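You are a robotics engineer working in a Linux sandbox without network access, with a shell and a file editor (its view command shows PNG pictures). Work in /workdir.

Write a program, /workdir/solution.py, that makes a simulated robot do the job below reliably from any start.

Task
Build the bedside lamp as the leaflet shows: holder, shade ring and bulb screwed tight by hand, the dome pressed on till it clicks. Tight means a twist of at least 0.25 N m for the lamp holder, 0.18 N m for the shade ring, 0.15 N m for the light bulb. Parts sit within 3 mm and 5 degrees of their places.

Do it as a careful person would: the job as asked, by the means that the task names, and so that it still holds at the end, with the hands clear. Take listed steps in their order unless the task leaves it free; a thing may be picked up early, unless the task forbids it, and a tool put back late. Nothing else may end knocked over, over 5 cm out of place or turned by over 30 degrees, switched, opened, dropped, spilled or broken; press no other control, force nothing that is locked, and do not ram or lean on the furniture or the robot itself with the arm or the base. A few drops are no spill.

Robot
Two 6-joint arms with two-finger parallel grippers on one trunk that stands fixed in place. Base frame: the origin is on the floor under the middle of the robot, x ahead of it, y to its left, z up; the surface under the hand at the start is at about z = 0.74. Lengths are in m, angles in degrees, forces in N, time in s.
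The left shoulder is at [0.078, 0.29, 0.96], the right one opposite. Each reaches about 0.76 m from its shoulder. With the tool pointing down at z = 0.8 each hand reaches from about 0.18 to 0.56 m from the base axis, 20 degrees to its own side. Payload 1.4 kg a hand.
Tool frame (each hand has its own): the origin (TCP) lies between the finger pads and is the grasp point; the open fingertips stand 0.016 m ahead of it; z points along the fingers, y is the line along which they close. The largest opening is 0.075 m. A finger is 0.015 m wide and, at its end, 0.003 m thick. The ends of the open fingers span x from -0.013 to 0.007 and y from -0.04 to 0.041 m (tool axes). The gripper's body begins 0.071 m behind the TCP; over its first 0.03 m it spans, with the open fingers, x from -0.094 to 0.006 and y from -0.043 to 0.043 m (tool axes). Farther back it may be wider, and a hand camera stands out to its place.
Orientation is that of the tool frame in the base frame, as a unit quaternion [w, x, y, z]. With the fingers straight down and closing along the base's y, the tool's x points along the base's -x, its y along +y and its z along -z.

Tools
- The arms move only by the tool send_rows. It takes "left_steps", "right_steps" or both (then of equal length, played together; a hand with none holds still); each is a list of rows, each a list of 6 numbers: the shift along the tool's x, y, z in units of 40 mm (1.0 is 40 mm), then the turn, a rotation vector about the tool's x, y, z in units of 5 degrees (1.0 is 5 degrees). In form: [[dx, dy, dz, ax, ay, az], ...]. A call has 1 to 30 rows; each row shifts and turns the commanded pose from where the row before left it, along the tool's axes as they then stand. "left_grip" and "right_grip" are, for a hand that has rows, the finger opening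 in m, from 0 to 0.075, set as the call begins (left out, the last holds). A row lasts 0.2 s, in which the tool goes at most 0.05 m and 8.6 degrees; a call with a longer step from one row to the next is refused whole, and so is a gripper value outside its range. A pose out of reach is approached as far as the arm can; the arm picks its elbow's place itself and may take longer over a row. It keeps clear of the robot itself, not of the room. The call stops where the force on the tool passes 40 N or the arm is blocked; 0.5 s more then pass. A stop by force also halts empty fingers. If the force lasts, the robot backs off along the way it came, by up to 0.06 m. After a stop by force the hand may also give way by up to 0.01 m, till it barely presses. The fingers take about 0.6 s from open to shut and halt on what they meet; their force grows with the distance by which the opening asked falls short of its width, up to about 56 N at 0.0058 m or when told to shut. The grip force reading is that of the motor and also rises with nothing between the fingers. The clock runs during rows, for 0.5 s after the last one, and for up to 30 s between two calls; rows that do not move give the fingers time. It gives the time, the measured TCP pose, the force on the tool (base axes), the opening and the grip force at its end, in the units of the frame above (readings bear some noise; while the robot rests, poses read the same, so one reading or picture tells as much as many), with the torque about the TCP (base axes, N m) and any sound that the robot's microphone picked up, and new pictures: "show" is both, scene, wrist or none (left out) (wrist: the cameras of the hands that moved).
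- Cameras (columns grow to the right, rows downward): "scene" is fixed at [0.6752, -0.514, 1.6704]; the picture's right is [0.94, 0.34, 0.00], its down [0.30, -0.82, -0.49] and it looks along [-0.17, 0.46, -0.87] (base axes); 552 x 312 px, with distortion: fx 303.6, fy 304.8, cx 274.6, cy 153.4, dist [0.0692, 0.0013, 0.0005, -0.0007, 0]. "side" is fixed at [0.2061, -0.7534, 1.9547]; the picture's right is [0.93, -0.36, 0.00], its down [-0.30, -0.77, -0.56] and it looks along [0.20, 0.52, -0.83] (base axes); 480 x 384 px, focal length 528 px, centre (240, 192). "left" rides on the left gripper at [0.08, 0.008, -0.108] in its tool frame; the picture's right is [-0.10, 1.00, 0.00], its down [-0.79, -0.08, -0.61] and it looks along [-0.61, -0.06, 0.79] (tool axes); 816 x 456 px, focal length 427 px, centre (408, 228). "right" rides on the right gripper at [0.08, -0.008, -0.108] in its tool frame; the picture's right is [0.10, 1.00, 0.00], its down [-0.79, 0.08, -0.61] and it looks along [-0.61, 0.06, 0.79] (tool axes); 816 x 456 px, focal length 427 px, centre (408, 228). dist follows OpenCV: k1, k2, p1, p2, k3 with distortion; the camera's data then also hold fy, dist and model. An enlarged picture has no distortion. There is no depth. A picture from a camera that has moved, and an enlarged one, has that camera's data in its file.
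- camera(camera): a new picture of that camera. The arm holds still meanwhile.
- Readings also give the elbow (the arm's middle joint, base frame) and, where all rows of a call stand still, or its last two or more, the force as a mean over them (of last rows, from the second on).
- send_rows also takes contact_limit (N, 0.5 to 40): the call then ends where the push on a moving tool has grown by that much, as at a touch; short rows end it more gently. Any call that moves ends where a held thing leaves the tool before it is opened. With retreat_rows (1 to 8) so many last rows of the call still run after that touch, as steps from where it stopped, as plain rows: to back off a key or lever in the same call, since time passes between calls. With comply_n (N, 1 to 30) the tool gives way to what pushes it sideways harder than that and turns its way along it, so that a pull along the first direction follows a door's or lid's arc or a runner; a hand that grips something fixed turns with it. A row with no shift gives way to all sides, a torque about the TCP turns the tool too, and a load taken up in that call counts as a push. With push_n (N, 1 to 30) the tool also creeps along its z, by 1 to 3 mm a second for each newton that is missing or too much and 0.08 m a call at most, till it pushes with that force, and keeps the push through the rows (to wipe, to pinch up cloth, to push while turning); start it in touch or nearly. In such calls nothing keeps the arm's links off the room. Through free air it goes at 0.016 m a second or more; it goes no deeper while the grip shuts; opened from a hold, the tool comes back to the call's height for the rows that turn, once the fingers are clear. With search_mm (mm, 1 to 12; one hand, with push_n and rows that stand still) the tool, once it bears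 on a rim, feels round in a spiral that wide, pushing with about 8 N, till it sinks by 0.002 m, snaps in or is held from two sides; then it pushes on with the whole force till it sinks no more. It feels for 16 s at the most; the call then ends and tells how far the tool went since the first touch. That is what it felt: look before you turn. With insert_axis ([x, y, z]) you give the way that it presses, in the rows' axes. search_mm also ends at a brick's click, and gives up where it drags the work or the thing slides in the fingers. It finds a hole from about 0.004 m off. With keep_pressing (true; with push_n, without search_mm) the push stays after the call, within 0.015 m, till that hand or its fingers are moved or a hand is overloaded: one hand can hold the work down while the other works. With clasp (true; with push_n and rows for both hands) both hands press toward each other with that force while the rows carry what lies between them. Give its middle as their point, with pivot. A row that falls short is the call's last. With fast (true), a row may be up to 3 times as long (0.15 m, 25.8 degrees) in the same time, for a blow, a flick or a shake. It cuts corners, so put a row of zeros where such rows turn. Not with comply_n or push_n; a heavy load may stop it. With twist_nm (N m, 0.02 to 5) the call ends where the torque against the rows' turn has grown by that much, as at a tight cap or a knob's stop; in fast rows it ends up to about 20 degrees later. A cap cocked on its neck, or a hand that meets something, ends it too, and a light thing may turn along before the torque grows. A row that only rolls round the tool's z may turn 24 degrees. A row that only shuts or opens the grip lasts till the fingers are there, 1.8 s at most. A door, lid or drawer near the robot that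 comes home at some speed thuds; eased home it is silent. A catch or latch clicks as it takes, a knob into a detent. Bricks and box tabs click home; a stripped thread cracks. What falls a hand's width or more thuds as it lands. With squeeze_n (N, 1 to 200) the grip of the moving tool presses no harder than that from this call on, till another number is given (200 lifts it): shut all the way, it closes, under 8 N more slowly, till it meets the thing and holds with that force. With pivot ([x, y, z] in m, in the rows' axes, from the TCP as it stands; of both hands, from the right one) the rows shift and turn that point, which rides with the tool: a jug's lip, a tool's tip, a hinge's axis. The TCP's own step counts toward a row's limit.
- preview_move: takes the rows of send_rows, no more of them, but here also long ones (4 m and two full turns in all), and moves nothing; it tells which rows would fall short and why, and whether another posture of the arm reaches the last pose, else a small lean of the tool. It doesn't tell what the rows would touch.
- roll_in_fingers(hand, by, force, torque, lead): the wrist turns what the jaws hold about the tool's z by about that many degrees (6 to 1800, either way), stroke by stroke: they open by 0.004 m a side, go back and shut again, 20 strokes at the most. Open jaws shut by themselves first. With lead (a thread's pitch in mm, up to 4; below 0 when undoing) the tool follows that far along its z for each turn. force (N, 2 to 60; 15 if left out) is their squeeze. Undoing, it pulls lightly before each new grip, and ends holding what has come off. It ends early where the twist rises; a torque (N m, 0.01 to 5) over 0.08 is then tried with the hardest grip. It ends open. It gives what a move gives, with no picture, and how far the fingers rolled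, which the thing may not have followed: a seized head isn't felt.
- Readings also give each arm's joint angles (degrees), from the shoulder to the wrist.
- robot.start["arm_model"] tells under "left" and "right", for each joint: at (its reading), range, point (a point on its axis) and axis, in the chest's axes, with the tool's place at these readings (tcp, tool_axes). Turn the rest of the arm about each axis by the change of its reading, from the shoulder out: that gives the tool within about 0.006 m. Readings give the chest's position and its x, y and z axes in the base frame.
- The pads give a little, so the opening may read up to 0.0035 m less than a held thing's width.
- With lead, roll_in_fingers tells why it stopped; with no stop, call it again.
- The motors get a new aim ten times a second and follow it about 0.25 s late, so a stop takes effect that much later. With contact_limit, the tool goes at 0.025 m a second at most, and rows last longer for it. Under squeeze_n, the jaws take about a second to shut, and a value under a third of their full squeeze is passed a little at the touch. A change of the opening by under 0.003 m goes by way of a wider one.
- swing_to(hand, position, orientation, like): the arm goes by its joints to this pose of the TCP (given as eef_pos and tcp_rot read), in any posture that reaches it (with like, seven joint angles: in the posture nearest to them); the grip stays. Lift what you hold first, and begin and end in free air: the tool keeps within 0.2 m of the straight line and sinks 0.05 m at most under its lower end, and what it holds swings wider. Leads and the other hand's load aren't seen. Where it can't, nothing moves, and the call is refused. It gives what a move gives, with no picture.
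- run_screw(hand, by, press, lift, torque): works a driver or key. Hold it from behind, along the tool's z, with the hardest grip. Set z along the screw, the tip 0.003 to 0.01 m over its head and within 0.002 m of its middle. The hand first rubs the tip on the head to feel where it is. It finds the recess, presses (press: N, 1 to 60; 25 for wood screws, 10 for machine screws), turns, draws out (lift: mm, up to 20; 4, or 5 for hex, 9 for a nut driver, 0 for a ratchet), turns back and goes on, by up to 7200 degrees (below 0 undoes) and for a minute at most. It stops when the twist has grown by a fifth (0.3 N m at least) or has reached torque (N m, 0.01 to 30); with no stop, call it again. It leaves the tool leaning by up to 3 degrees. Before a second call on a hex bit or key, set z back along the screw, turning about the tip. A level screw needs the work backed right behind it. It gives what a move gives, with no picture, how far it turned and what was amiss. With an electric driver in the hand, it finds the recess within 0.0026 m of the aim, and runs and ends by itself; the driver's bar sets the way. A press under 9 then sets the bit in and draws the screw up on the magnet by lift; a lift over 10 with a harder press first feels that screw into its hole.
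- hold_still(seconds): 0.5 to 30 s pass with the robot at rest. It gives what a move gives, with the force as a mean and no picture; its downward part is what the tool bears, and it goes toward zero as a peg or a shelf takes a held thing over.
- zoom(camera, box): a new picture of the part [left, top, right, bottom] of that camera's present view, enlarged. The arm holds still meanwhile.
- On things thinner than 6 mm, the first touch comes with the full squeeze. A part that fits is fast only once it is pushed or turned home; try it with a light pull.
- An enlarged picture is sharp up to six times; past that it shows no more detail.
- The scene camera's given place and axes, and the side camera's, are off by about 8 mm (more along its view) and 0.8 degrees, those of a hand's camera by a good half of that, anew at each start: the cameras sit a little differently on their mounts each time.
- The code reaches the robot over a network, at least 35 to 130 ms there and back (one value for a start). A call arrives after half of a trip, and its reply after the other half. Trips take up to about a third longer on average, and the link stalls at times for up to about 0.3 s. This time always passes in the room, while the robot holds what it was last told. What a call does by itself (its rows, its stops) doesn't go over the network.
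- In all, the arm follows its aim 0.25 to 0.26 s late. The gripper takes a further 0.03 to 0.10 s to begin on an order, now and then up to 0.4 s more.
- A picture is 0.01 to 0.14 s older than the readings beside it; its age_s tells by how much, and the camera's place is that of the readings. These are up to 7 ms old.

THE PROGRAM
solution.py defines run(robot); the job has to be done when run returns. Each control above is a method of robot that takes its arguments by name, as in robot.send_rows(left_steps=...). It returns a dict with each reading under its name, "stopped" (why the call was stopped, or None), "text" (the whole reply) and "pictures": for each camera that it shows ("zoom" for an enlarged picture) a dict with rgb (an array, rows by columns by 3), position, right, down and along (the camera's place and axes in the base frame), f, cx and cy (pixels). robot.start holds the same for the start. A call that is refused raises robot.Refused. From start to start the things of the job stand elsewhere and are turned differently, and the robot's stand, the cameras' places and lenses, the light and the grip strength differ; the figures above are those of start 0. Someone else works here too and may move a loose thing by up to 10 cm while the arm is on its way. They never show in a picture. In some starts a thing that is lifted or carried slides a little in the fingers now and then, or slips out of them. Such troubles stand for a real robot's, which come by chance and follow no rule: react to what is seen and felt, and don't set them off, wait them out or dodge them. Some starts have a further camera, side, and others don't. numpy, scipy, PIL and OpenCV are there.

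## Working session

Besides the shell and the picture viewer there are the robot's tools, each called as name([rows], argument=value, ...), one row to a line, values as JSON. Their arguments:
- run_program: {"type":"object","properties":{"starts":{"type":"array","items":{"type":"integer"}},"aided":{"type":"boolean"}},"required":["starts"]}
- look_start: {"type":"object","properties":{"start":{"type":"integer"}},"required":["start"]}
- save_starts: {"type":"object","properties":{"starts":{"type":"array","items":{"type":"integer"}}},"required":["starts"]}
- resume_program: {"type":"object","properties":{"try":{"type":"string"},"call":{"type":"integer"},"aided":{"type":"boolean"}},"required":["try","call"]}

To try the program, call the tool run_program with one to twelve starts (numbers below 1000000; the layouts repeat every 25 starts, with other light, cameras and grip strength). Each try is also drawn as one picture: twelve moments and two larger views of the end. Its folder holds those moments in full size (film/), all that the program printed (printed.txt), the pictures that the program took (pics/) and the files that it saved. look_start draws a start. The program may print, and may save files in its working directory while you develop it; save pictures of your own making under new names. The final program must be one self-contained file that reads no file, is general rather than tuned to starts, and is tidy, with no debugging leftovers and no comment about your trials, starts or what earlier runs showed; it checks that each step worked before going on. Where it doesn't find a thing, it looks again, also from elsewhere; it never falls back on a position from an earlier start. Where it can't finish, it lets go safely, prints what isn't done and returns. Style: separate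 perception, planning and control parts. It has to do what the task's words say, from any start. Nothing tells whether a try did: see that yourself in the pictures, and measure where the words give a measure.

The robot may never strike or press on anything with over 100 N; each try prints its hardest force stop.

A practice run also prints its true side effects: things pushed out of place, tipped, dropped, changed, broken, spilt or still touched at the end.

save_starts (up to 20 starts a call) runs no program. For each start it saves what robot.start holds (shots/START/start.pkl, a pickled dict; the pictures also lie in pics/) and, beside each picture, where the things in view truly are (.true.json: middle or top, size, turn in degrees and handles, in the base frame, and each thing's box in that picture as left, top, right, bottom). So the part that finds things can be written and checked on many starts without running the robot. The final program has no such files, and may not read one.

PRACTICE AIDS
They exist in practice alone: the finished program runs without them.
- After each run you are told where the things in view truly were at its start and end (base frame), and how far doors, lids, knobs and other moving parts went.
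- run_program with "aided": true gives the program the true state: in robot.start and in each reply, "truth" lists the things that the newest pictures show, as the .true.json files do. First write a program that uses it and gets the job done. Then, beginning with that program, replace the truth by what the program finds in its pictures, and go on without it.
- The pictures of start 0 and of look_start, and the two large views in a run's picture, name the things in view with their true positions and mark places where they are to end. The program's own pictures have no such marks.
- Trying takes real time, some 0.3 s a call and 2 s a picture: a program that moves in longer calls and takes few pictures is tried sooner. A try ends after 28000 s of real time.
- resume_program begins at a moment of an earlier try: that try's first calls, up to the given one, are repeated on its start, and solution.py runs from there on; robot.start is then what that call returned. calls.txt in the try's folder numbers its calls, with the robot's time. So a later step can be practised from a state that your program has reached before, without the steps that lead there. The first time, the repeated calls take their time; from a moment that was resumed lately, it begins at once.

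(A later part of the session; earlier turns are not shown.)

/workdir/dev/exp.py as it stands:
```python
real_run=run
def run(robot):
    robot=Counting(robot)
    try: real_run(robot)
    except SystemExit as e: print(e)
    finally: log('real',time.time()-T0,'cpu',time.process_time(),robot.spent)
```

```bash
cd /workdir; ls; wc -l src/* dev/harness.py dev/exp.py; cat build.sh; cat src/a_head.py
```

```text
build.sh
dev
pics
runs
shots
solution.py
src
start0
view
   383 src/a_head.py
   519 src/b_see.py
   271 src/c_plan.py
   243 src/d_move.py
   634 src/e_job.py
    78 dev/harness.py
     6 dev/exp.py
  2134 total
#!/bin/bash
cd /workdir
if [ "$1" = final ]; then cat src/*.py | grep -v "#dev$" > solution.py; else cat src/*.py dev/harness.py ${@:-dev/exp.py} > solution.py; fi
python -c "exec(open('/workdir/solution.py').read())"
"""Builds the bedside lamp with two arms.

The file has four parts: geometry, perception, planning and control, followed by the job itself.
Lengths are in metres and angles in radians unless a name or a comment says otherwise.
"""
import cv2
import numpy as np
from scipy.sparse import coo_matrix
from scipy.sparse.csgraph import dijkstra
from scipy.spatial import ConvexHull, cKDTree
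from scipy.spatial.transform import Rotation

MM = 0.001
DEG = np.pi / 180
TABLE = 0.74
UP = np.array([0.0, 0.0, 1.0])
SIDES = ("left", "right")


class Trouble(Exception):
    """A step did not work out."""


# ======================================================================================
# Geometry
# ======================================================================================

def turn(vector):
    """Rotation matrix (or matrices) of a rotation vector."""
    vector = np.asarray(vector, float)
    return Rotation.from_rotvec(vector.reshape(-1, 3)).as_matrix().reshape(vector.shape[:-1] + (3, 3))


def turn_vector(matrix):
    """Rotation vector(s) of a rotation matrix."""
    return Rotation.from_matrix(matrix.reshape(-1, 3, 3)).as_rotvec().reshape(matrix.shape[:-2] + (3,))


def unit(vector):
    return vector / np.maximum(np.linalg.norm(vector, axis=-1, keepdims=True), 1e-12)


def length(vector):
    return np.linalg.norm(vector, axis=-1)


def apply(matrix, vector):
    return (matrix @ np.asarray(vector)[..., None])[..., 0]


def inverse(matrix):
    return np.swapaxes(matrix, -1, -2)


def turn_onto(source, target):
    """The shortest rotation that takes one direction onto another."""
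    axis = np.cross(source, target)
    return turn(unit(axis) * np.arctan2(length(axis), source @ target))


def angle_between(first, second):
    return np.arccos(np.clip(unit(first) @ unit(second), -1, 1))


def wrap(angle):
    return (angle + np.pi) % (2 * np.pi) - np.pi


def heading(angle):
    return np.array([np.cos(angle), np.sin(angle), 0.0])


def bearing(vector):
    return np.arctan2(vector[..., 1], vector[..., 0])


def grid(xs, ys, zs):
    return np.stack(np.meshgrid(xs, ys, zs), -1).reshape(-1, 3)


def tool_axes(yaw, pitch=0.0):
    """Tool pointing down, then pitched away from its camera's side, then yawed."""
    return turn(np.multiply.outer(yaw, UP)) @ turn(np.multiply.outer(pitch, [0, -1, 0])) @ np.diag([-1.0, 1, -1])


class Chain:
    """Kinematics of one arm. Every method takes one posture or an array of them."""

    JOINTS = [0, 1, 3, 4, 5, 6]

    def __init__(self, model, chest_position, chest_axes):
        chest = np.array(chest_axes, float)
        self.points = np.array(model["point"])[self.JOINTS] @ chest + chest_position
        self.axes = unit(np.array(model["axis"])[self.JOINTS] @ chest)
        self.rest = np.array(model["at"])[self.JOINTS] * DEG
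        self.limits = np.array(model["range"])[self.JOINTS].T * DEG
        self.tcp = np.array(model["tcp"]) @ chest + chest_position
        self.tool = turn(turn_vector((np.array(model["tool_axes"]) @ chest).T))
        self.cross = np.cross(np.eye(3), self.axes[:, None])

    def frames(self, joints):
        """The tool's position and axes, and each joint's point and axis."""
        angle = (joints - self.rest)[..., None, None]
        own = np.eye(3) + np.sin(angle) * self.cross + (1 - np.cos(angle)) * (self.cross @ self.cross)
        shape = joints.shape[:-1]
        rotation, point = np.broadcast_to(np.eye(3), shape + (3, 3)), np.broadcast_to(self.points[0], shape + (3,))
        points, axes = [], []
        for k, link in enumerate(np.diff(np.vstack([self.points, self.tcp]), axis=0)):
            points.append(point)
            axes.append(rotation @ self.axes[k])
            rotation = rotation @ own[..., k, :, :]
            point = point + rotation @ link
        return point, rotation @ self.tool, np.stack(points, -2), np.stack(axes, -2)

    def pose(self, joints):
        return self.frames(joints)[:2]

    def mismatch(self, joints, position, rotation):
        """The step from the tool's pose to the given one, and the arm's Jacobian."""
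        tcp, tool, points, axes = self.frames(joints)
        step = np.concatenate([position - tcp, turn_vector(rotation @ inverse(tool))], -1)
        return step, inverse(np.concatenate([np.cross(axes, tcp[..., None, :] - points), axes], -1))

    def solve(self, position, rotation, seed=None):
        """Joint angles for a pose, elbow up, and whether they reach it."""
        if seed is None:
            seed = np.broadcast_to(np.array([0, 30, 80, 45, 90, 0]) * DEG, np.shape(position)[:-1] + (6,)).copy()
            way, handed = bearing(position - self.points[0]), np.sign(self.axes[0, 2])
            seed[..., 0] = handed * way
            seed[..., 5] = handed * wrap(way - bearing(np.cross(rotation[..., 1], UP)))
        joints = np.broadcast_to(seed, np.shape(position)[:-1] + (6,))
        for _ in range(30):
            step, jacobian = self.mismatch(joints, position, rotation)
            if np.abs(step).max() < 2e-5:
                break
            change = np.linalg.solve(inverse(jacobian) @ jacobian + 1e-5 * np.eye(6), inverse(jacobian) @ step[..., None])[..., 0]
            change *= np.minimum(1, 0.4 / np.maximum(np.abs(change).max(-1, keepdims=True), 1e-12))
            joints = np.clip(joints + change, self.limits[0] - 8 * DEG, self.limits[1] + 8 * DEG)
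        return joints, np.abs(step).max(-1) < 2e-4

    def measured(self, reply, side):
        """Joint angles of a reply, sharpened with its finer reading of the tool's position."""
        joints = np.array(reply[side + "_joint angles"])[self.JOINTS] * DEG
        w, x, y, z = reply[side + "_tcp_rot"]
        step, jacobian = self.mismatch(joints, np.array(reply[side + "_eef_pos"]), Rotation.from_quat([x, y, z, w]).as_matrix())
        weighted = jacobian.T / np.repeat([0.1 * MM, 0.05 * DEG], 3) ** 2
        return joints + np.linalg.solve(weighted @ jacobian + np.eye(6) / (0.03 * DEG) ** 2, weighted @ step)


def arc(r, z, wide, high, first, last):
    angles = np.linspace(first, last, 14) * DEG
    return list(zip(r + wide * np.cos(angles), z + high * np.sin(angles)))


class Shape:
    """A solid of revolution, given by its section as (radius, height) corners in millimetres."""

    GRAIN = 0.25 * MM

    def __init__(self, corners, colour):
        section = np.array(corners, float) * MM
        self.colour = colour
        self.radius, self.height = section.max(0)
        sides = np.roll(section, -1, 0) - section
        normals = unit(sides[:, ::-1] * [1, -1])
        before = np.roll(normals, 1, 0)
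        sharp = (normals * before).sum(1) < np.cos(25 * DEG)
        first = np.where(sharp[:, None], normals, unit(normals + before))
        last = np.where(np.roll(sharp, -1)[:, None], normals, np.roll(first, -1, 0))
        skin = []
        for k in np.flatnonzero(section[:, 0] + np.roll(section[:, 0], -1) > 0):
            t = np.linspace(0, 1, int(40 * length(sides[k]) / max(self.radius, self.height)) + 2)[:, None]
            skin.append(np.hstack([section[k] + t * sides[k], first[k] + t * (last[k] - first[k])]))
        self.skin = np.vstack(skin)
        self.creases = section[sharp & (section[:, 0] > MM)]
        filled = np.zeros((int(self.height / self.GRAIN) + 9, int(self.radius / self.GRAIN) + 9), np.uint8)
        cv2.fillPoly(filled, [np.round((section / self.GRAIN + [0, 4]) * 16).astype(np.int32)], 1, shift=4)
        self.solid = cv2.erode(filled, np.ones((3, 3), np.uint8)) > 0
        self.cloud = self._spread(self.skin[:, :2], 6 * MM)
        self.section = section

    @staticmethod
    def _spread(section, spacing):
        """Points over the surface, about a spacing apart."""
        kept = [section[0]]
        for point in section:
            if length(point - kept[-1]) > 0.8 * spacing:
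                kept.append(point)
        rings = []
        for r, z in kept:
            angles = np.linspace(0, 2 * np.pi, int(np.clip(2 * np.pi * r / spacing, 6, 28)), endpoint=False) + z * 300
            rings.append(np.stack([r * np.cos(angles), r * np.sin(angles), np.full_like(angles, z)], 1))
        return np.vstack(rings)

    def hides(self, points, eye):
        """Which points the solid hides from the eye (all in the solid's own frame)."""
        rays = unit(eye - points)
        middle = UP * self.height / 2 - points
        nearest = (middle * rays).sum(1)
        half = np.sqrt(np.maximum(self.radius ** 2 + self.height ** 2 / 4 - (middle ** 2).sum(1) + nearest ** 2, 0))
        near = (half > 0) & (nearest + half > 0)
        start = np.maximum(nearest - half, 0.4 * MM)[near, None]
        steps = start + np.maximum((nearest + half)[near, None] - start, 0) * np.linspace(0, 1, 70) ** 1.5
        along = points[near, None] + steps[..., None] * rays[near, None]
        row = np.clip(along[..., 2] / self.GRAIN + 4.5, 0, self.solid.shape[0] - 1).astype(int)
        column = np.clip(np.hypot(along[..., 0], along[..., 1]) / self.GRAIN + 0.5, 0, self.solid.shape[1] - 1).astype(int)
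        hidden = np.zeros(len(points), bool)
        hidden[near] = self.solid[row, column].any(1)
        return hidden

    def edges(self, eye, count=72):
        """Visible points of the contour and the creases, with their normals across the sight line."""
        facing = bearing(eye)
        angles = facing + (np.arange(count) + 0.5) * 2 * np.pi / count
        r, z, nr, nz = self.skin.T
        level, sweep = nr * r + nz * (z - eye[2]), nr * np.hypot(eye[0], eye[1])
        grazing = level[:, None] - sweep[:, None] * np.cos(angles - facing)
        i, j = np.nonzero(grazing[:-1] * grazing[1:] < 0)
        share = (grazing[i, j] / (grazing[i, j] - grazing[i + 1, j]))[:, None]
        flank = np.abs(level) < np.abs(sweep)
        aside = np.arccos(level[flank] / sweep[flank])
        skin = np.vstack([self.skin[i] * (1 - share) + self.skin[i + 1] * share, self.skin[flank], self.skin[flank]])
        around = np.concatenate([angles[j], facing + aside, facing - aside])
        outward = np.stack([np.cos(around), np.sin(around), 0 * around], 1)
        points, normals = [outward * skin[:, :1] + UP * skin[:, 1:2]], [outward * skin[:, 2:3] + UP * skin[:, 3:]]
        outward = np.stack([np.cos(angles), np.sin(angles), 0 * angles], 1)
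        for r, z in self.creases:
            points.append(outward * r + UP * z)
            normals.append(np.cross(np.cross(UP, outward), points[-1] - eye))
        points, normals = np.vstack(points), np.vstack(normals)
        seen = ~self.hides(points, eye)
        return points[seen], normals[seen]

    def distance(self, points):
        """Distance from the cylinder that encloses the solid."""
        return np.maximum(length(points[..., :2]) - self.radius, np.abs(points[..., 2] - self.height / 2) - self.height / 2)


SHAPES = {
    "foot": Shape([(0, 0), (57.5, 0), (57.5, 15), (56, 16.5), (4.75, 16.5), (4.75, 140.5), (3.3, 142), (0, 142)], "grey"),
    "cover": Shape([(60, 0), (62.3, 0), (62.3, 16), (59.3, 19), (16, 20), (13, 23), (13, 34), (5.3, 34), (5.3, 14.5), (60, 14.5)], "dark"),
    "collar": Shape([(5.4, 0), (13, 0), (15, 2), (15, 9), (13, 11.1), (5.4, 11.1)], "brass"),
    "sleeve": Shape([(5.4, 0), (11.8, 0), (11.8, 39.7), (11.3, 40), (5.4, 40)], "wood"),
    "bead": Shape([(5.4, 0)] + arc(8, 12, 11.8, 12, -90, 90) + [(5.4, 24)], "green"),
    "spacer": Shape([(5.4, 0), (21, 0), (22, 1), (22, 9), (21, 10.1), (5.4, 10.1)], "dark"),
    "holder": Shape([(0, 0), (23, 0), (23, 15.1), (18.3, 15.1), (18.5, 41.2), (17, 43.6), (14.8, 43.6), (14.8, 17), (0, 17)], "dark"),
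    "shade": Shape([(19.5, 0), (54, 0), (70.1, 39.2), (67.1, 39.2), (52, 1.8), (19.5, 1.8)], "pale"),
    "ring": Shape([(19.1, 0), (24.6, 0), (24.6, 16), (19.1, 16)], "pale"),
    "bulb": Shape([(0, 0), (6, 0), (12.8, 6.2), (12.9, 20.5), (13.5, 21.5), (14.2, 27), (15.5, 32.2), (17.8, 38)] + arc(0, 53.7, 22.5, 22.5, -27, 90), "pale"),
    "dome": Shape([(0, 0), (65.7, 0), (65.7, 5)] + arc(0, 5, 70.2, 54.4, 0, 80.5) + [(11.5, 59.5), (7.5, 63), (7.3, 74.5), (6.2, 75.4), (0, 75.4)], "pale"),
    "stand": Shape([(0, 0), (26.9, 0), (26.9, 23.2), (13.6, 23.2), (13.6, 5), (0, 5)], "wood"),
}


class Thing:
    """A shape at a place: the middle of its underside, and its axis."""

    def __init__(self, name, position, axis=UP, shape=None):
        self.name, self.shape = name, shape or SHAPES[name]
        self.position, self.axis = np.array(position, float), np.array(axis, float)

    @property
    def axes(self):
        return turn_onto(UP, self.axis)

    @property
    def middle(self):
        return self.at(self.shape.height / 2)

    @property
    def cloud(self):
        return self.shape.cloud @ self.axes.T + self.position

    def at(self, height):
        return self.position + self.axis * height

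    def moved(self, position, axis=None):
        return Thing(self.name, position, self.axis if axis is None else axis, self.shape)

    def shifted(self, shift):
        return self.moved(self.position + shift)

    def carried(self, position, rotation):
        """This thing, given in a tool's frame, as it lies in the room."""
        return self.moved(position + rotation @ self.position, rotation @ self.axis)

    def within(self, position, rotation):
        """This thing as it lies in a tool's frame."""
        return self.moved((self.position - position) @ rotation, self.axis @ rotation)

    def hides(self, points, eye):
        axes = self.axes
        return self.shape.hides((points - self.position) @ axes, (eye - self.position) @ axes)


# Parts that can lie on their side, with the tilt at which they do (degrees), and those that are the same either way up.
LYING = {"collar": 90, "sleeve": 90, "bead": 90, "spacer": 90, "holder": 99, "ring": 90, "bulb": 78.5}
REVERSIBLE = ("collar", "sleeve", "bead", "spacer", "ring")


def on_table(name, axis=UP):
    """A thing that rests on the table with that axis, its middle over the origin."""
    shape = SHAPES[name]
    lowest = (shape.section @ [-length(axis[:2]), axis[2]]).min()
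    return Thing(name, UP * (TABLE - lowest) - axis * [1, 1, 0] * shape.height / 2, axis)


def lying_poses(name):
    yaws = np.arange(0, 180 if name in REVERSIBLE else 360, 15) * DEG if name in LYING else ()
    return [on_table(name, heading(yaw) * np.sin(LYING[name] * DEG) + UP * np.cos(LYING[name] * DEG)) for yaw in yaws]


class Block:
    """A convex piece of the gripper, in the tool's frame."""

    def __init__(self, corners):
        self.corners = np.array(corners, float) * MM
        planes = ConvexHull(self.corners).equations
        self.planes = planes[np.unique(planes.round(5), axis=0, return_index=True)[1]]

    @staticmethod
    def box(xs, ys, zs):
        return Block([(x, y, z) for x in xs for y in ys for z in zs])

    def distance(self, points):
        return (points @ self.planes[:, :3].T + self.planes[:, 3]).max(-1)

    def hides(self, points, eye, grow):
        start = self.planes[:, :3] @ eye + self.planes[:, 3] - grow
        rate = (points - eye) @ self.planes[:, :3].T
        crossing = -start / np.where(np.abs(rate) < 1e-12, 1e-12, rate)
        return np.maximum(np.where(rate < 0, crossing, 0).max(1), 0) < np.minimum(np.where(rate >= 0, crossing, 1).min(1), 1)


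# A finger's y is counted outward from its pad.
FINGER = [Block([(6, 0, 16), (-5.5, 0, 16), (6, 2.8, 16), (-5.5, 2.8, 16), (6, 0, -11), (6, 7.5, -11), (-28, 0, -11), (-28, 5, -11)]),
          Block([(6, 0, -11), (6, 7.5, -11), (-28, 0, -11), (-28, 5, -11), (7, 0, -71), (7, 28, -71), (7, 26, -56), (-90, 0, -71), (-90, 10, -71)])]
PALM = Block.box((-94, 7), (-46, 46), (-105, -71))
RACKS = Block.box((-94, 9), (-70, 70), (-105, -58))
WRIST = Block.box((-84, -4), (-40, 40), (-180, -105))
CAMERA = Block([(x, y, z) for x, z in ((0, -103), (98, -94), (112, -113), (78, -140), (0, -132)) for y in (-27, 27)])
FINGER_OUTLINE = np.array([(6.18, 25.88, -55.72), (5.92, 7.53, -11.09), (5.79, 2.69, 16.49), (5.71, 0, 15.49), (4.41, 0, 16.12),
                           (-5.16, 0, 16.02), (-17.02, 0, 3.01), (-25.95, 0, -10.23), (-41.46, 0, -33.17)]) * MM
OPEN = 75 * MM


def from_pad(points, opening):
    """Tool-frame points as the nearer finger has them."""
    return np.stack([points[..., 0], np.abs(points[..., 1]) - opening / 2, points[..., 2]], -1)


class Gripper:
    """A hand at a pose, as something that stands in a camera's way."""

    def __init__(self, pose, opening, grow, blocks=(RACKS, WRIST, CAMERA)):
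        self.pose, self.opening, self.grow, self.blocks = pose, opening, grow, blocks

    def hides(self, points, eye):
        tcp, tool = self.pose
        points, eye, pad = (points - tcp) @ tool, (eye - tcp) @ tool, np.array([0, self.opening / 2, 0])
        return np.any([block.hides(points, eye, self.grow) for block in self.blocks] +
                      [block.hides(points * flip - pad, eye * flip - pad, self.grow)
                       for block in FINGER for flip in ([1, 1, 1], [1, -1, 1])], 0)


def arm_balls(points):
    """Middles of balls, 45 mm in radius, that cover an arm from its base to its wrist, given its joints' points."""
    share = np.linspace(0, 1, 6)[:, None]
    links = [points[..., k, None, :] * (1 - share) + points[..., k + 1, None, :] * share for k in (1, 2)]
    return np.concatenate([points[..., :1, :]] + links + [points[..., 4:, :]], -2)


class Limb:
    """An arm, as something that stands in a camera's way."""

    def __init__(self, frames):
        tcp, tool, points, _ = frames
        self.balls = np.vstack([arm_balls(points), tcp + np.array([(-0.04, 0, -0.12), (-0.04, 0, -0.07), (0, 0, -0.02)]) @ tool.T])

    def hides(self, points, eye):
        rays, balls = points - eye, self.balls - eye
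        along = np.clip(unit(rays) @ balls.T, 0, length(rays)[:, None])
        return (length(balls) ** 2 - along ** 2 < 0.045 ** 2).any(1)
```

```bash
cd /workdir; cat src/c_plan.py src/d_move.py
```

```text
# ======================================================================================
# Planning
# ======================================================================================

class Grasp:
    """The tool's pose in a thing's own frame; any turn of it about the thing's axis does as well."""

    def __init__(self, position, rotation, width, cost=0.0):
        self.position, self.rotation, self.width, self.cost = position, rotation, width, cost

    @staticmethod
    def of(held, width):
        """The grasp that a thing is in, from where it lies in the tool's frame."""
        forward = unit(np.cross([0, 1, 0], held.axis))
        rotation = np.array([forward, np.cross(held.axis, forward), held.axis])
        return Grasp(-rotation @ held.position, rotation, width)

    @property
    def opening(self):
        return min(self.width + 22 * MM, OPEN)

    def held(self, thing):
        return thing.moved(np.zeros(3), UP).within(self.position, self.rotation)

    def poses(self, thing, spins):
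        spin = thing.axes @ turn(np.multiply.outer(spins, UP))
        return thing.position + spin @ self.position, spin @ self.rotation


def retreat(rotation):
    """The direction in which a hand with these axes leaves a grasp."""
    return unit(UP - 0.7 * rotation[:, 2])


# Where the fingers pinch each part: the height on it and its width there, and the spot of the pads (tool x and z), in mm.
PINCHES = {"foot": (62, 9.6, -4, 2), "cover": (29, 26, -1, 9), "collar": (8, 30, 0, 11), "sleeve": (28, 23.6, -2, 6),
           "bead": (12.5, 40, -1, 8), "spacer": (8, 44, 0, 11), "holder": (35, 37, -3, 5), "ring": (10, 50, -1, 9),
           "bulb": (53.7, 45, -3, 3), "dome": (70, 14.7, 0, 10)}
SPINS = np.arange(0, 360, 12) * DEG
STRETCHED = 27 * DEG


def grasps_for(name, pitches):
    """Grasps of a part, leaning by each of the pitches (degrees, the best first)."""
    grasps = []
    for rank, pitch in enumerate(pitches):
        if name == "shade":
            for sign in (1, -1):
                rotation = turn([-sign * 22 * DEG, 0, 0]) @ tool_axes(0.0, pitch * DEG)
                grasps.append(Grasp(np.array([0, sign * 65.2, 30.5]) * MM - rotation @ [0, 0, 6 * MM], rotation, 2.5 * MM, 0.6 * rank))
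        else:
            height, width, x, z = np.array(PINCHES[name]) * MM
            rotation = tool_axes(0.0, pitch * DEG)
            grasps.append(Grasp(UP * height - rotation @ [x, 0, z], rotation, width, 0.6 * rank))
    return grasps


ROBOT_STAND = np.vstack([grid([0.18], np.arange(-0.42, 0.43, 0.015), [0.8, 0.82, 0.84, 0.865]),
                         grid([0.04, 0.08, 0.12, 0.15], np.arange(-0.42, 0.43, 0.02), [0.865]),
                         grid([-0.01], [-0.03, 0.03], np.arange(0.88, 1.4, 0.03))])


PARKED = np.array([-50, -5, 110, 50, 90, 0]) * DEG


def out_of_sight(rig, eye):
    """Postures beside the table, those first that hide least of it from an eye."""
    postures = [np.array([swing, *folded, 90, 0]) * DEG for swing in (-50, -75, -100) for folded in ((-5, 110, 50), (25, 75, 45))]
    places = grid(np.arange(0.26, 0.74, 0.03), np.arange(-0.6, 0.61, 0.03), [TABLE])
    return sorted(postures, key=lambda joints: Limb(rig.frames(joints)).hides(places, eye).sum() + 8 * length(joints - PARKED))


def survey_postures(rig, middle):
    """Joint readings from which the hand camera looks over the table in different ways."""
    outward = 1 if rig.side == "left" else -1
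    for aside, reach, height, swing, tip in ((0.2, 0.22, 0.97, 0, 0), (0.05, 0.28, 0.95, -25, -10), (0, 0.3, 0.96, 35, -20),
                                             (-0.1, 0.3, 0.97, 0, 15), (0, 0.33, 0.94, 10, -30), (0.1, 0.25, 0.97, -10, -5)):
        target = middle + [0, outward * aside, 0]
        way = bearing(target - rig.base)
        position = (rig.base + heading(way) * reach) * [1, 1, 0] + UP * height
        pitch = np.arctan2(length((target - position)[:2]) + 0.08, height + 0.1 - TABLE) + (tip - 28) * DEG
        joints, room = rig.solve(position, tool_axes(way + outward * swing * DEG, max(pitch, 0)))
        if room > 0:
            yield joints


def outskirts(things, bases):
    """A wall that leans outward round the ground taken by the things: what lies beyond has not been seen."""
    ring = np.array([heading(angle) for angle in np.arange(0, 360, 30) * DEG])
    ground = np.vstack([thing.position + ring * thing.shape.radius for thing in things] + [base + ring * 0.3 for base in bases])
    corners = ground[ConvexHull(ground[:, :2]).vertices] * [1, 1, 0]
    wall = []
    for a, b in zip(corners, np.roll(corners, -1, 0)):
        outward = unit(np.cross(b - a, UP))
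        for height in np.arange(0.02, 0.29, 0.025) if outward[0] > 0.2 else ():
            wall.append(np.linspace(a, b, int(length(b - a) / 0.025) + 2) + outward * (0.03 + 0.7 * height) + UP * (TABLE + height))
    return np.vstack(wall)


class Space:
    """The room that one arm has among the things, the robot's stand and the other arm."""

    def __init__(self, rig, things, fixed, other_frames):
        self.rig = rig
        tcp, tool, points, _ = other_frames
        other_hand = grid(np.linspace(-0.095, 0.1, 7), [-0.065, 0, 0.065], [-0.17, -0.13, -0.1, -0.07])
        other_hand = np.vstack([other_hand[(other_hand[:, 0] < 0.01) | (other_hand[:, 1] == 0)], grid([-0.02, 0.008], [-0.045, 0, 0.045], [-0.03, 0.016])])
        self.points = np.vstack([thing.cloud for thing in things] + [ROBOT_STAND, fixed, other_hand @ tool.T + tcp])
        self.high_points = self.points[self.points[:, 2] > TABLE + 0.045][::2]
        self.other_balls = arm_balls(points)

    def clearance(self, joints, opening, held=None, table=True):
        """The least gap round the arm, its hand and what it holds, for each row of joint readings; 40 mm at the most."""
        gaps = []
        fingers = np.vstack([(block.corners + [0, opening / 2, 0]) * [1, sign, 1] for block in FINGER for sign in (1, -1)])
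        corners = np.vstack([fingers, PALM.corners, CAMERA.corners] + ([] if held is None else [held.cloud]))
        for tcp, tool, points, _ in zip(*self.rig.frames(np.atleast_2d(joints))):
            balls = arm_balls(points)
            own = np.vstack([self.points, balls[:3] + unit(tcp - balls[:3]) * 0.045]) - tcp
            own = own[length(own) < 0.22] @ tool
            gap = [0.04, length(balls[:, None] - self.other_balls).min() - 0.125, length(balls[-4:, None] - self.high_points).min() - 0.045]
            near = [block.distance(own) for block in (PALM, WRIST, CAMERA)] + [block.distance(from_pad(own, opening)) for block in FINGER]
            near += [block.distance((self.other_balls - tcp) @ tool) - 0.08 for block in (PALM, WRIST, CAMERA)]
            if held is not None:
                near.append(held.shape.distance((own - held.position) @ held.axes))
            near.append(tcp[2] + (corners if table else CAMERA.corners) @ tool[2] - TABLE)
            gaps.append(min(min(gap), np.concatenate(near).min()))
        return np.array(gaps)

    def leg_is_free(self, a, b, opening, held, ends):
        """Whether a straight joint-space leg keeps its distance; next to the route's ends less is asked."""
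        tcp, tool = self.rig.frames(np.linspace(a, b, 5))[:2]
        sweep = length(np.diff(tcp, axis=0)).sum() + 0.1 * length(turn_vector(tool[0].T @ tool[-1]))
        joints = np.linspace(a, b, int(sweep / 0.015) + 2)
        tcp = self.rig.frames(joints)[0]
        needed = np.min([np.full(len(tcp), 0.018)] + [gap - 2 * MM + 0.15 * length(tcp - end) for end, gap in ends], 0)
        order = np.argsort(np.arange(len(joints)) % 4, kind="stable")
        return all(self.clearance(joints[k], opening, held)[0] >= needed[k] for k in order)

    def route(self, start, goal, opening, held=None):
        """Joint readings to pass through on a free way from start to goal."""
        ends = [(self.rig.frames(q)[0], min(self.clearance(q, opening, held)[0], 0.018)) for q in (start, goal)]
        nodes = [start, goal]
        for joints in (start, goal, (start + goal) / 2):
            tcp, tool = self.rig.frames(joints)[:2]
            back = unit((self.rig.base - tcp) * [1, 1, 0])
            for up, inward, tip in ((0.05, 0, 0), (0.1, 0, 0), (0.05, 0.08, 0), (0.12, 0.1, 0), (0.1, 0.03, 20), (0.17, 0.05, 25), (0.25, 0.1, 40)):
                via, room = self.rig.solve(tcp + UP * up + back * inward, turn(np.cross(UP, back) * tip * DEG) @ tool, joints)
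                if room > 1 * DEG:
                    nodes.append(via)
        nodes += [np.array([angle, *folded]) for angle in np.linspace(start[0], goal[0], 3)
                  for folded in np.array([[-5, 110, 50, 90, 0], [0, 85, 50, 90, 0]]) * DEG]
        nodes = np.array(nodes)
        cost = length((nodes[:, None] - nodes) * [1, 1, 1, 0.6, 0.4, 0.3]) + 0.1
        checked = set()
        while True:
            way = cheapest_way(cost)
            if way is None:
                raise Trouble("the %s arm has no free way" % self.rig.side)
            for leg in zip(way, way[1:]):
                if leg not in checked and not self.leg_is_free(*nodes[list(leg)], opening, held, ends):
                    cost[leg] = np.inf
                    break
                checked.add(leg)
            else:
                return nodes[way[1:]]

    def choose(self, grasp, stops, spins=SPINS):
        """The best turn of a grasp about the thing's axis, for the thing at each of the stops in turn.

        Gives (merit, spin, joint readings at the stops), or None.
        """
        tips = FINGER[0].corners[[0, 1, 6]] + [0, grasp.opening / 2, 0]
        for stop in stops:
            positions, rotations = grasp.poses(stop, spins)
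            spins = spins[positions[:, 2] + (rotations[:, 2] @ np.vstack([tips, tips * [1, -1, 1]]).T).min(1) > TABLE - 2.5 * MM]
        if not len(spins):
            return None
        solved = [self.rig.solve(*grasp.poses(stop, spins)) for stop in stops]
        joints, room = np.stack([s[0] for s in solved], 1), np.min([s[1] for s in solved], 0)
        room = np.minimum(room, (joints[..., 2].min(1) - STRETCHED) / 2)
        merit = np.minimum(room / (12 * DEG), 1) * 3 - length(joints[:, 0, 4:] - [90 * DEG, 0]) - grasp.cost
        best = None
        for k in sorted(np.flatnonzero(room > 2 * DEG), key=lambda k: -merit[k]):
            if best and merit[k] + 4 < best[0]:
                break
            gap = self.clearance(joints[k], grasp.opening, table=False).min()
            score = merit[k] + 4 * min(gap / 0.015, 1)
            if gap > 3 * MM and (best is None or score > best[0]):
                best = score, spins[k], joints[k]
        return best

    def sweep(self, grasp, stops):
        """The longest clockwise turn of a grasp about a thing's axis that is free at all stops, as spins 6 degrees apart."""
        spins = -np.arange(0, 360, 6) * DEG
        free = np.ones(len(spins), bool)
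        for stop in stops:
            joints, room = self.rig.solve(*grasp.poses(stop, spins))
            free &= (room > 5 * DEG) & (joints[:, 2] > STRETCHED + 8 * DEG)
            free[free] = self.clearance(joints[free], grasp.opening) > 6 * MM
        first = np.argmin(free)
        run = max(np.split(np.arange(len(free)), np.flatnonzero(~np.roll(free, -first))), key=len)
        return spins[first] - run[1:] * 6 * DEG

    def lookout(self, target, elevation, doubt, blinds, joints_now):
        """Joint readings from which the hand camera sees a point well, looking across the direction of doubt; or None."""
        around, distance, rise = grid(np.arange(-72, 73, 12) * DEG, [0.24, 0.28, 0.33, 0.39, 0.45], np.array([0, 8, 18]) * DEG).T
        around = around + bearing(self.rig.base - target)
        eyes = target + distance[:, None] * apply(turn(np.multiply.outer(around, UP)) @ turn(np.multiply.outer(elevation + rise, [0, -1, 0])), [1, 0, 0])
        rotations = tool_axes(around + np.pi, 58 * DEG - elevation - rise)
        joints, room = self.rig.solve(eyes - rotations @ self.rig.eye, rotations)
        merit = 3 * np.sin(around - bearing(doubt)) ** 2 - 5 * distance - 2 * rise - 0.3 * length(joints - joints_now)
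        for k in sorted(np.flatnonzero(room > 3 * DEG), key=lambda k: -merit[k]):
            if not any(blind.hides(target[None], eyes[k])[0] for blind in blinds) and self.clearance(joints[k], OPEN)[0] > 0.03:
                return joints[k]
        return None


def deepest(held, radius):
    """How far a rod may rise through a held part, from its underside, before it nears the hand's body."""
    heights = np.arange(0, 0.15, MM)
    rod = held.at(heights[:, None])
    return heights[np.cumprod(np.min([block.distance(rod) for block in (PALM, WRIST, CAMERA)], 0) > radius + 6 * MM) > 0][-1]


def cheapest_way(cost):
    """The nodes on the cheapest way from node 0 to node 1, or None."""
    total, before = cost[0].copy(), np.zeros(len(cost), int)
    for _ in range(4):
        through = total[:, None] + cost
        better = through.min(0) < total
        total, before = np.where(better, through.min(0), total), np.where(better, through.argmin(0), before)
    if np.isinf(total[1]):
        return None
    way = [1]
    while way[0]:
        way.insert(0, int(before[way[0]]))
    return way


def gaps_at(places, radius, things):
    """The gap round a disc on the table at each place."""
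    return np.min([length((places - thing.middle)[:, :2]) - length((thing.cloud - thing.middle)[:, :2]).max() for thing in things], 0) - radius


def awkwardness(places, bases, reaches):
    """How far each place is from being handy for both arms."""
    distances = length((places[:, None] - bases)[..., :2])
    return (np.maximum(distances - reaches, 0) + np.maximum(0.35 - distances, 0)).sum(1)


def dragging_way(foot, things, bases, reaches):
    """Places through which the foot can be dragged, between the things, to a handier site; none if that gains little."""
    steps = np.arange(-45, 46) * 0.01
    places = foot.position + grid(steps, steps, [0.0])
    start, gaps = len(places) // 2, gaps_at(places, SHAPES["cover"].radius, things)
    free = np.flatnonzero((gaps > min(0.012, gaps[start] - 2 * MM)) & (places[:, 0] > 0.3) & (places[:, 0] < foot.position[0] + 0.06) | (np.arange(len(places)) == start))
    places, gaps, start = places[free], gaps[free], np.searchsorted(free, start)
    a, b = cKDTree(places).query_pairs(0.023, output_type="ndarray").T
    toll = 1 + (np.maximum(0.04 - gaps, 0) / 0.012) ** 2
    graph = coo_matrix((length(places[a] - places[b]) * (toll[a] + toll[b]) / 2, (a, b)), (len(places),) * 2)
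    effort, before = dijkstra(graph, directed=False, indices=start, return_predecessors=True)
    cost = awkwardness(places, bases, reaches) + np.maximum(0.025 - gaps, 0) + 0.04 * effort
    way = [cost.argmin()]
    if cost[way[0]] > cost[start] - 0.02:
        return places[:0]
    while way[0] != start:
        way.insert(0, before[way[0]])
    return places[way]


# ======================================================================================
# Control
# ======================================================================================

class Hand:
    """Moves one arm. Each joint stops short of its aim by a friction band, so aims are set that much ahead."""

    BACKLASH = 0.15 * DEG
    STIFFNESS = np.array([80, 80, 80, 20, 10, 10])
    JERKINESS = np.array([0.1, 0.2, 0.25, 0.2, 0.13, 0.1]) * DEG

    def __init__(self, robot, rig):
        self.robot, self.rig, self.side = robot, rig, rig.side
        self.band = np.array([0.4, 1.35, 0.75, 0.92, 0.66, 0.52]) * DEG
        self.lead, self.slack = np.zeros(6), 0.0
        self.held = self.grasp = None
        self.unsure = self.clicked = False
        self.joints = self.aim = rig.chain.measured(robot.start, self.side)
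        self.command = rig.chain.pose(self.aim)
        self.note(robot.start)

    @property
    def posture(self):
        return np.array([self.joints, np.concatenate([[self.slack], np.clip((self.aim - self.joints) / self.band, -3, 3)[1:]])])

    @property
    def sag(self):
        """How far a load or a contact holds each joint back, beyond its friction."""
        return self.aim - self.joints - self.lead

    @property
    def pose(self):
        return self.rig.tool(self.posture)

    @property
    def load(self):
        """What the hand holds, as it lies in the room."""
        return self.held.carried(*self.pose)

    @property
    def body(self):
        return Gripper(self.pose, self.opening, 3 * MM)

    @property
    def grips(self):
        """Whether the fingers stand as far apart as the held part is wide."""
        return self.held is not None and 0.6 * self.grasp.width < self.opening < self.grasp.width + 3 * MM

    def note(self, reply):
        joints = self.rig.chain.measured(reply, self.side)
        self.slack = np.clip(self.slack + (joints - self.joints)[0] / self.BACKLASH, -1, 1)
        self.joints, self.reply = joints, reply
        self.opening = reply[self.side + "_finger_gap"]
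        self.force, self.torque = np.array(reply[self.side + "_wrist_force"]), np.array(reply[self.side + "_wrist_torque"])

    def rows(self, aims):
        """Rows that lead through the aims. The robot rounds a row to 0.1 mm and 0.01 degrees; the next one makes up for that."""
        aims = np.vstack([self.aim, aims])
        while True:
            goals, axes = self.rig.chain.pose(aims)
            long = np.flatnonzero((length(np.diff(goals, axis=0)) > 0.045) | (length(turn_vector(inverse(axes[:-1]) @ axes[1:])) > 8 * DEG))
            if not len(long):
                break
            aims = np.insert(aims, long + 1, (aims[long] + aims[long + 1]) / 2, 0)
        (position, rotation), rows = self.command, []
        for goal, wanted in zip(goals[1:], axes[1:]):
            shift, twist = np.round((goal - position) @ rotation, 4), np.round(turn_vector(rotation.T @ wanted) / DEG, 2)
            position, rotation = position + rotation @ shift, rotation @ turn(twist * DEG)
            rows.append([*shift / 0.04, *twist / 5])
        return rows, (position, rotation)

    def send(self, rows, **options):
        if "grip" in options:
            options[self.side + "_grip"] = float(options.pop("grip"))
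        reply = self.robot.send_rows(**{self.side + "_steps": np.asarray(rows, float).tolist()}, **options)
        self.note(reply)
        self.clicked |= "click" in reply["text"]
        stopped = reply["stopped"] or "out of reach" in reply["text"]
        if stopped:
            self.aim, self.lead, self.command = self.joints, np.zeros(6), self.rig.chain.pose(self.joints)
            self.unsure = True
        return stopped

    def follow(self, path, rest=2, strain=None, **options):
        """Drives the joints through a list of readings, under a given strain or else the present one. Tells whether it was stopped."""
        path = np.vstack([self.joints, path])
        steps = np.diff(path, axis=0)
        lead, aims = self.lead, [self.joints + self.lead]
        for k, step in enumerate(steps):
            lead = np.where(np.abs(step) > 1e-5, np.sign(step) * self.band, lead)
            if k == 0 and np.abs(lead - self.lead).max() > 0.3 * DEG:
                aims.append(path[0] + 0.85 * lead + 0.15 * self.lead)
            aims.append(path[k + 1] + lead)
        sag = self.sag if strain is None else strain
        stopped = self.play(np.array(aims[1:] + aims[-1:] * rest) + sag, **options)
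        if not stopped:
            driven, way = np.abs(steps).max(0) > 1e-5, np.sign(lead)
            excess = (self.aim - self.joints - sag - lead) * way
            turned = driven & (way * self.lead < -0.7 * self.band) & (np.abs(steps).sum(0) < 8 * DEG) & (np.abs(excess) < 0.6 * DEG)
            self.band = np.clip(self.band + 0.08 * excess * turned, 0.2 * DEG, 1.9 * DEG)
            self.lead = np.where(driven, way * (self.band + 0.4 * np.clip(excess, -0.2 * DEG, 0.2 * DEG)), lead)
        return stopped

    def play(self, aims, **options):
        """Sends the arm's aim through a list of joint angles."""
        rows, command = self.rows(aims)
        for first in range(0, len(rows), 30):
            stopped = self.send(rows[first:first + 30], **options)
            if stopped:
                return stopped
        self.aim, self.command = aims[-1], command
        return None

    def relax(self):
        """Takes back the strain that a load or a contact has built up."""
        self.play(np.linspace(self.aim, self.joints, 4)[1:])
        self.lead = np.clip(self.aim - self.joints, -self.band, self.band)

    def recount(self):
        """In free air there is no strain: if some shows after a stop, the count of the aim is off. Tells whether it was."""
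        self.unsure = np.abs(self.sag).max() > (1.2 if self.unsure else 4) * DEG
        if self.unsure:
            self.aim = self.joints + self.lead
            self.command = self.rig.chain.pose(self.aim)
        return self.unsure

    def readings_for(self, joints):
        """The readings at which the links stand at these play-free angles, coming from where they are."""
        play = self.rig.errors[Rig.PLAY]
        links = np.vstack([self.joints + self.posture[1] * play, joints])
        taken, readings = self.posture[1], []
        for link, step in zip(links[1:], np.diff(links, axis=0)):
            taken = np.where(np.abs(step) > 0.02 * DEG, np.sign(step), taken)
            readings.append(link - taken * play)
        return np.array(readings)

    def travel(self, way, **options):
        """Moves briskly along straight joint-space legs, easing in and out."""
        way = np.vstack([self.joints, way])
        fine = np.vstack([np.linspace(a, b, 20, endpoint=False) for a, b in zip(way, way[1:])] + [way[-1]])
        position, rotation = self.rig.chain.pose(fine)
        effort = np.maximum(length(np.diff(position, axis=0)) / 0.03, length(turn_vector(inverse(rotation[:-1]) @ rotation[1:])) / (6.5 * DEG))
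        effort = np.concatenate([[0], np.cumsum(effort)])
        share = np.linspace(0, 1, int(1.25 * effort[-1]) + 4)[1:]
        marks = effort[-1] * (share - 0.1 * np.sin(2 * np.pi * share))
        return self.follow(self.readings_for(np.stack([np.interp(marks, effort, column) for column in fine.T], 1)), **options)

    def slide(self, position, rotation=None, pace=6 * MM, **options):
        """Moves the tool along a straight line, a pace per row."""
        here, now = self.pose
        twist = turn_vector((now if rotation is None else rotation) @ now.T)
        share = np.linspace(0, 1, int(max(length(position - here) / pace, length(twist) / (3 * DEG))) + 2)[1:, None]
        joints, room = self.rig.solve(here + share * (position - here), turn(share * twist) @ now, self.joints)
        if room.min() < 0:
            raise Trouble("a pose is out of the %s arm's reach" % self.side)
        return self.follow(self.readings_for(joints), **options)

    def back_off(self, distance=0.05):
        position, rotation = self.pose
        self.slide(position + retreat(rotation) * distance, rest=3)

    def strain_for(self, push):
        """The strain at which the tool presses straight down with that force."""
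        tcp, _, points, axes = self.rig.frames(self.joints)
        return np.cross(axes, tcp - points) @ (-push * UP) / self.STIFFNESS

    def wind(self, grasp, thing, first, last, lead=0.0, push=0.0, rest=0):
        """Turns a grasp about a thing's axis from one spin to another, following a thread of that lead per turn."""
        spins = np.linspace(first, last, int(abs(last - first) / (7.5 * DEG)) + 2)[1:]
        positions, rotations = grasp.poses(thing, spins)
        joints, room = self.rig.solve(positions + np.outer(spins - first, thing.axis) * lead / (2 * np.pi), rotations)
        if room.min() < 0 or self.follow(self.readings_for(joints), rest, self.strain_for(push)):
            raise Trouble("the %s hand cannot turn the %s" % (self.side, thing.name))

    def bear_down(self, push):
        """Presses straight down with so much more force."""
        return self.play(np.linspace(self.aim, self.aim + self.strain_for(push), 4)[[1, 2, 3, 3]])

    def settle(self, position, rotation, point=np.zeros(3), across=0.5 * MM, upright=1.0 * MM, turned=0.7 * DEG, along=UP, tries=8):
        """Nudges a point of the tool to where this pose has it, each time with the joints that promise most.

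        across is the miss allowed beside a steep line of direction along, and upright the miss in height.
        """
        weight = np.diag(1 / np.array([across, across, upright] + [turned] * 3))
        weight[:2, 2] = -along[:2] / along[2] / across
        choices = (np.arange(1, 64)[:, None] >> np.arange(6) & 1).astype(float)
        sag = self.sag
        for attempt in range(tries + 1):
            here, now = self.pose
            spot = here + now @ point
            miss = weight @ np.concatenate([position + rotation @ point - spot, turn_vector(rotation @ now.T)])
            if max(length(miss[:2]), abs(miss[2]), length(miss[3:])) < 1 or attempt == tries or np.abs(self.sag - sag).max() > 1.5 * DEG:
                break
            points, axes = self.rig.frames(self.joints)[2:]
            effect = weight @ np.hstack([np.cross(axes, spot - points), axes]).T
            effects = effect * choices[:, None]
            steps = np.linalg.solve(inverse(effects) @ effects + np.eye(6) / (3 * DEG) ** 2, (miss @ effects)[..., None])[..., 0]
            noise = (length(effect.T) * self.JERKINESS) ** 2 * np.where(steps * self.lead < 0, 2, 1) * choices
            step = steps[(length(miss - steps @ effect.T) ** 2 + noise.sum(1)).argmin()]
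            taken = self.posture[1]
            self.follow([self.joints + step - np.where(step != 0, np.sign(step) - taken, 0) * self.rig.errors[Rig.PLAY]], rest=1)
        return length(miss)

    @property
    def fall(self):
        """How the held part's underside moves for each radian of the shoulder's lowering joint."""
        points, axes = self.rig.frames(self.joints)[2:]
        return np.cross(axes[1], self.load.position - points[1])

    def sink(self, depth, push=1.0 * DEG):
        """Lowers the held part by the shoulder alone, which keeps it on a known line; the other joints are left to yield.

        It goes on until the part is down that far, or the shoulder's strain has grown by push. Tells whether it got there.
        """
        goal, shoulder = self.load.position[2] - depth, np.eye(6)[1] * -np.sign(depth * self.fall[2])
        sag, lead = self.sag, shoulder * self.band
        aim, self.lead = self.aim + lead - self.lead, lead
        while True:
            left = (self.load.position[2] - goal) * np.sign(depth)
            if left < 0.5 * MM or (aim - self.joints - lead - sag) @ shoulder > push:
                return left < 0.5 * MM
            step = np.clip(left, 2 * MM, 12 * MM)
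            if self.play(np.linspace(0.15 * self.aim + 0.85 * aim, aim + shoulder * step / abs(self.fall[2]), int(step / (1.5 * MM)) + 2)):
                return False
            aim = self.aim

    def grip(self, opening, squeeze=200, rows=1):
        return self.send(np.zeros((rows, 6)), grip=opening, squeeze_n=squeeze)

    def look(self, target=None, magnification=1.8):
        """A picture from the hand camera, enlarged round a target if one is given."""
        if target is None:
            picture = self.robot.camera(camera=self.side)["pictures"][self.side]
        else:
            whole = self.robot.start["pictures"][self.side]
            position, axes = self.rig.camera(self.posture)
            local, size = (target - position) @ axes, np.array(whole["rgb"].shape[1::-1])
            half = np.round(size / magnification / 2)
            middle = np.clip(np.round(local[:2] / local[2] * whole["f"] + size / 2), half, size - half)
            picture = self.robot.zoom(camera=self.side, box=[int(v) for v in (*(middle - half), *(middle + half))])["pictures"]["zoom"]
        return View(picture, self.rig, self.posture, self.opening)
```

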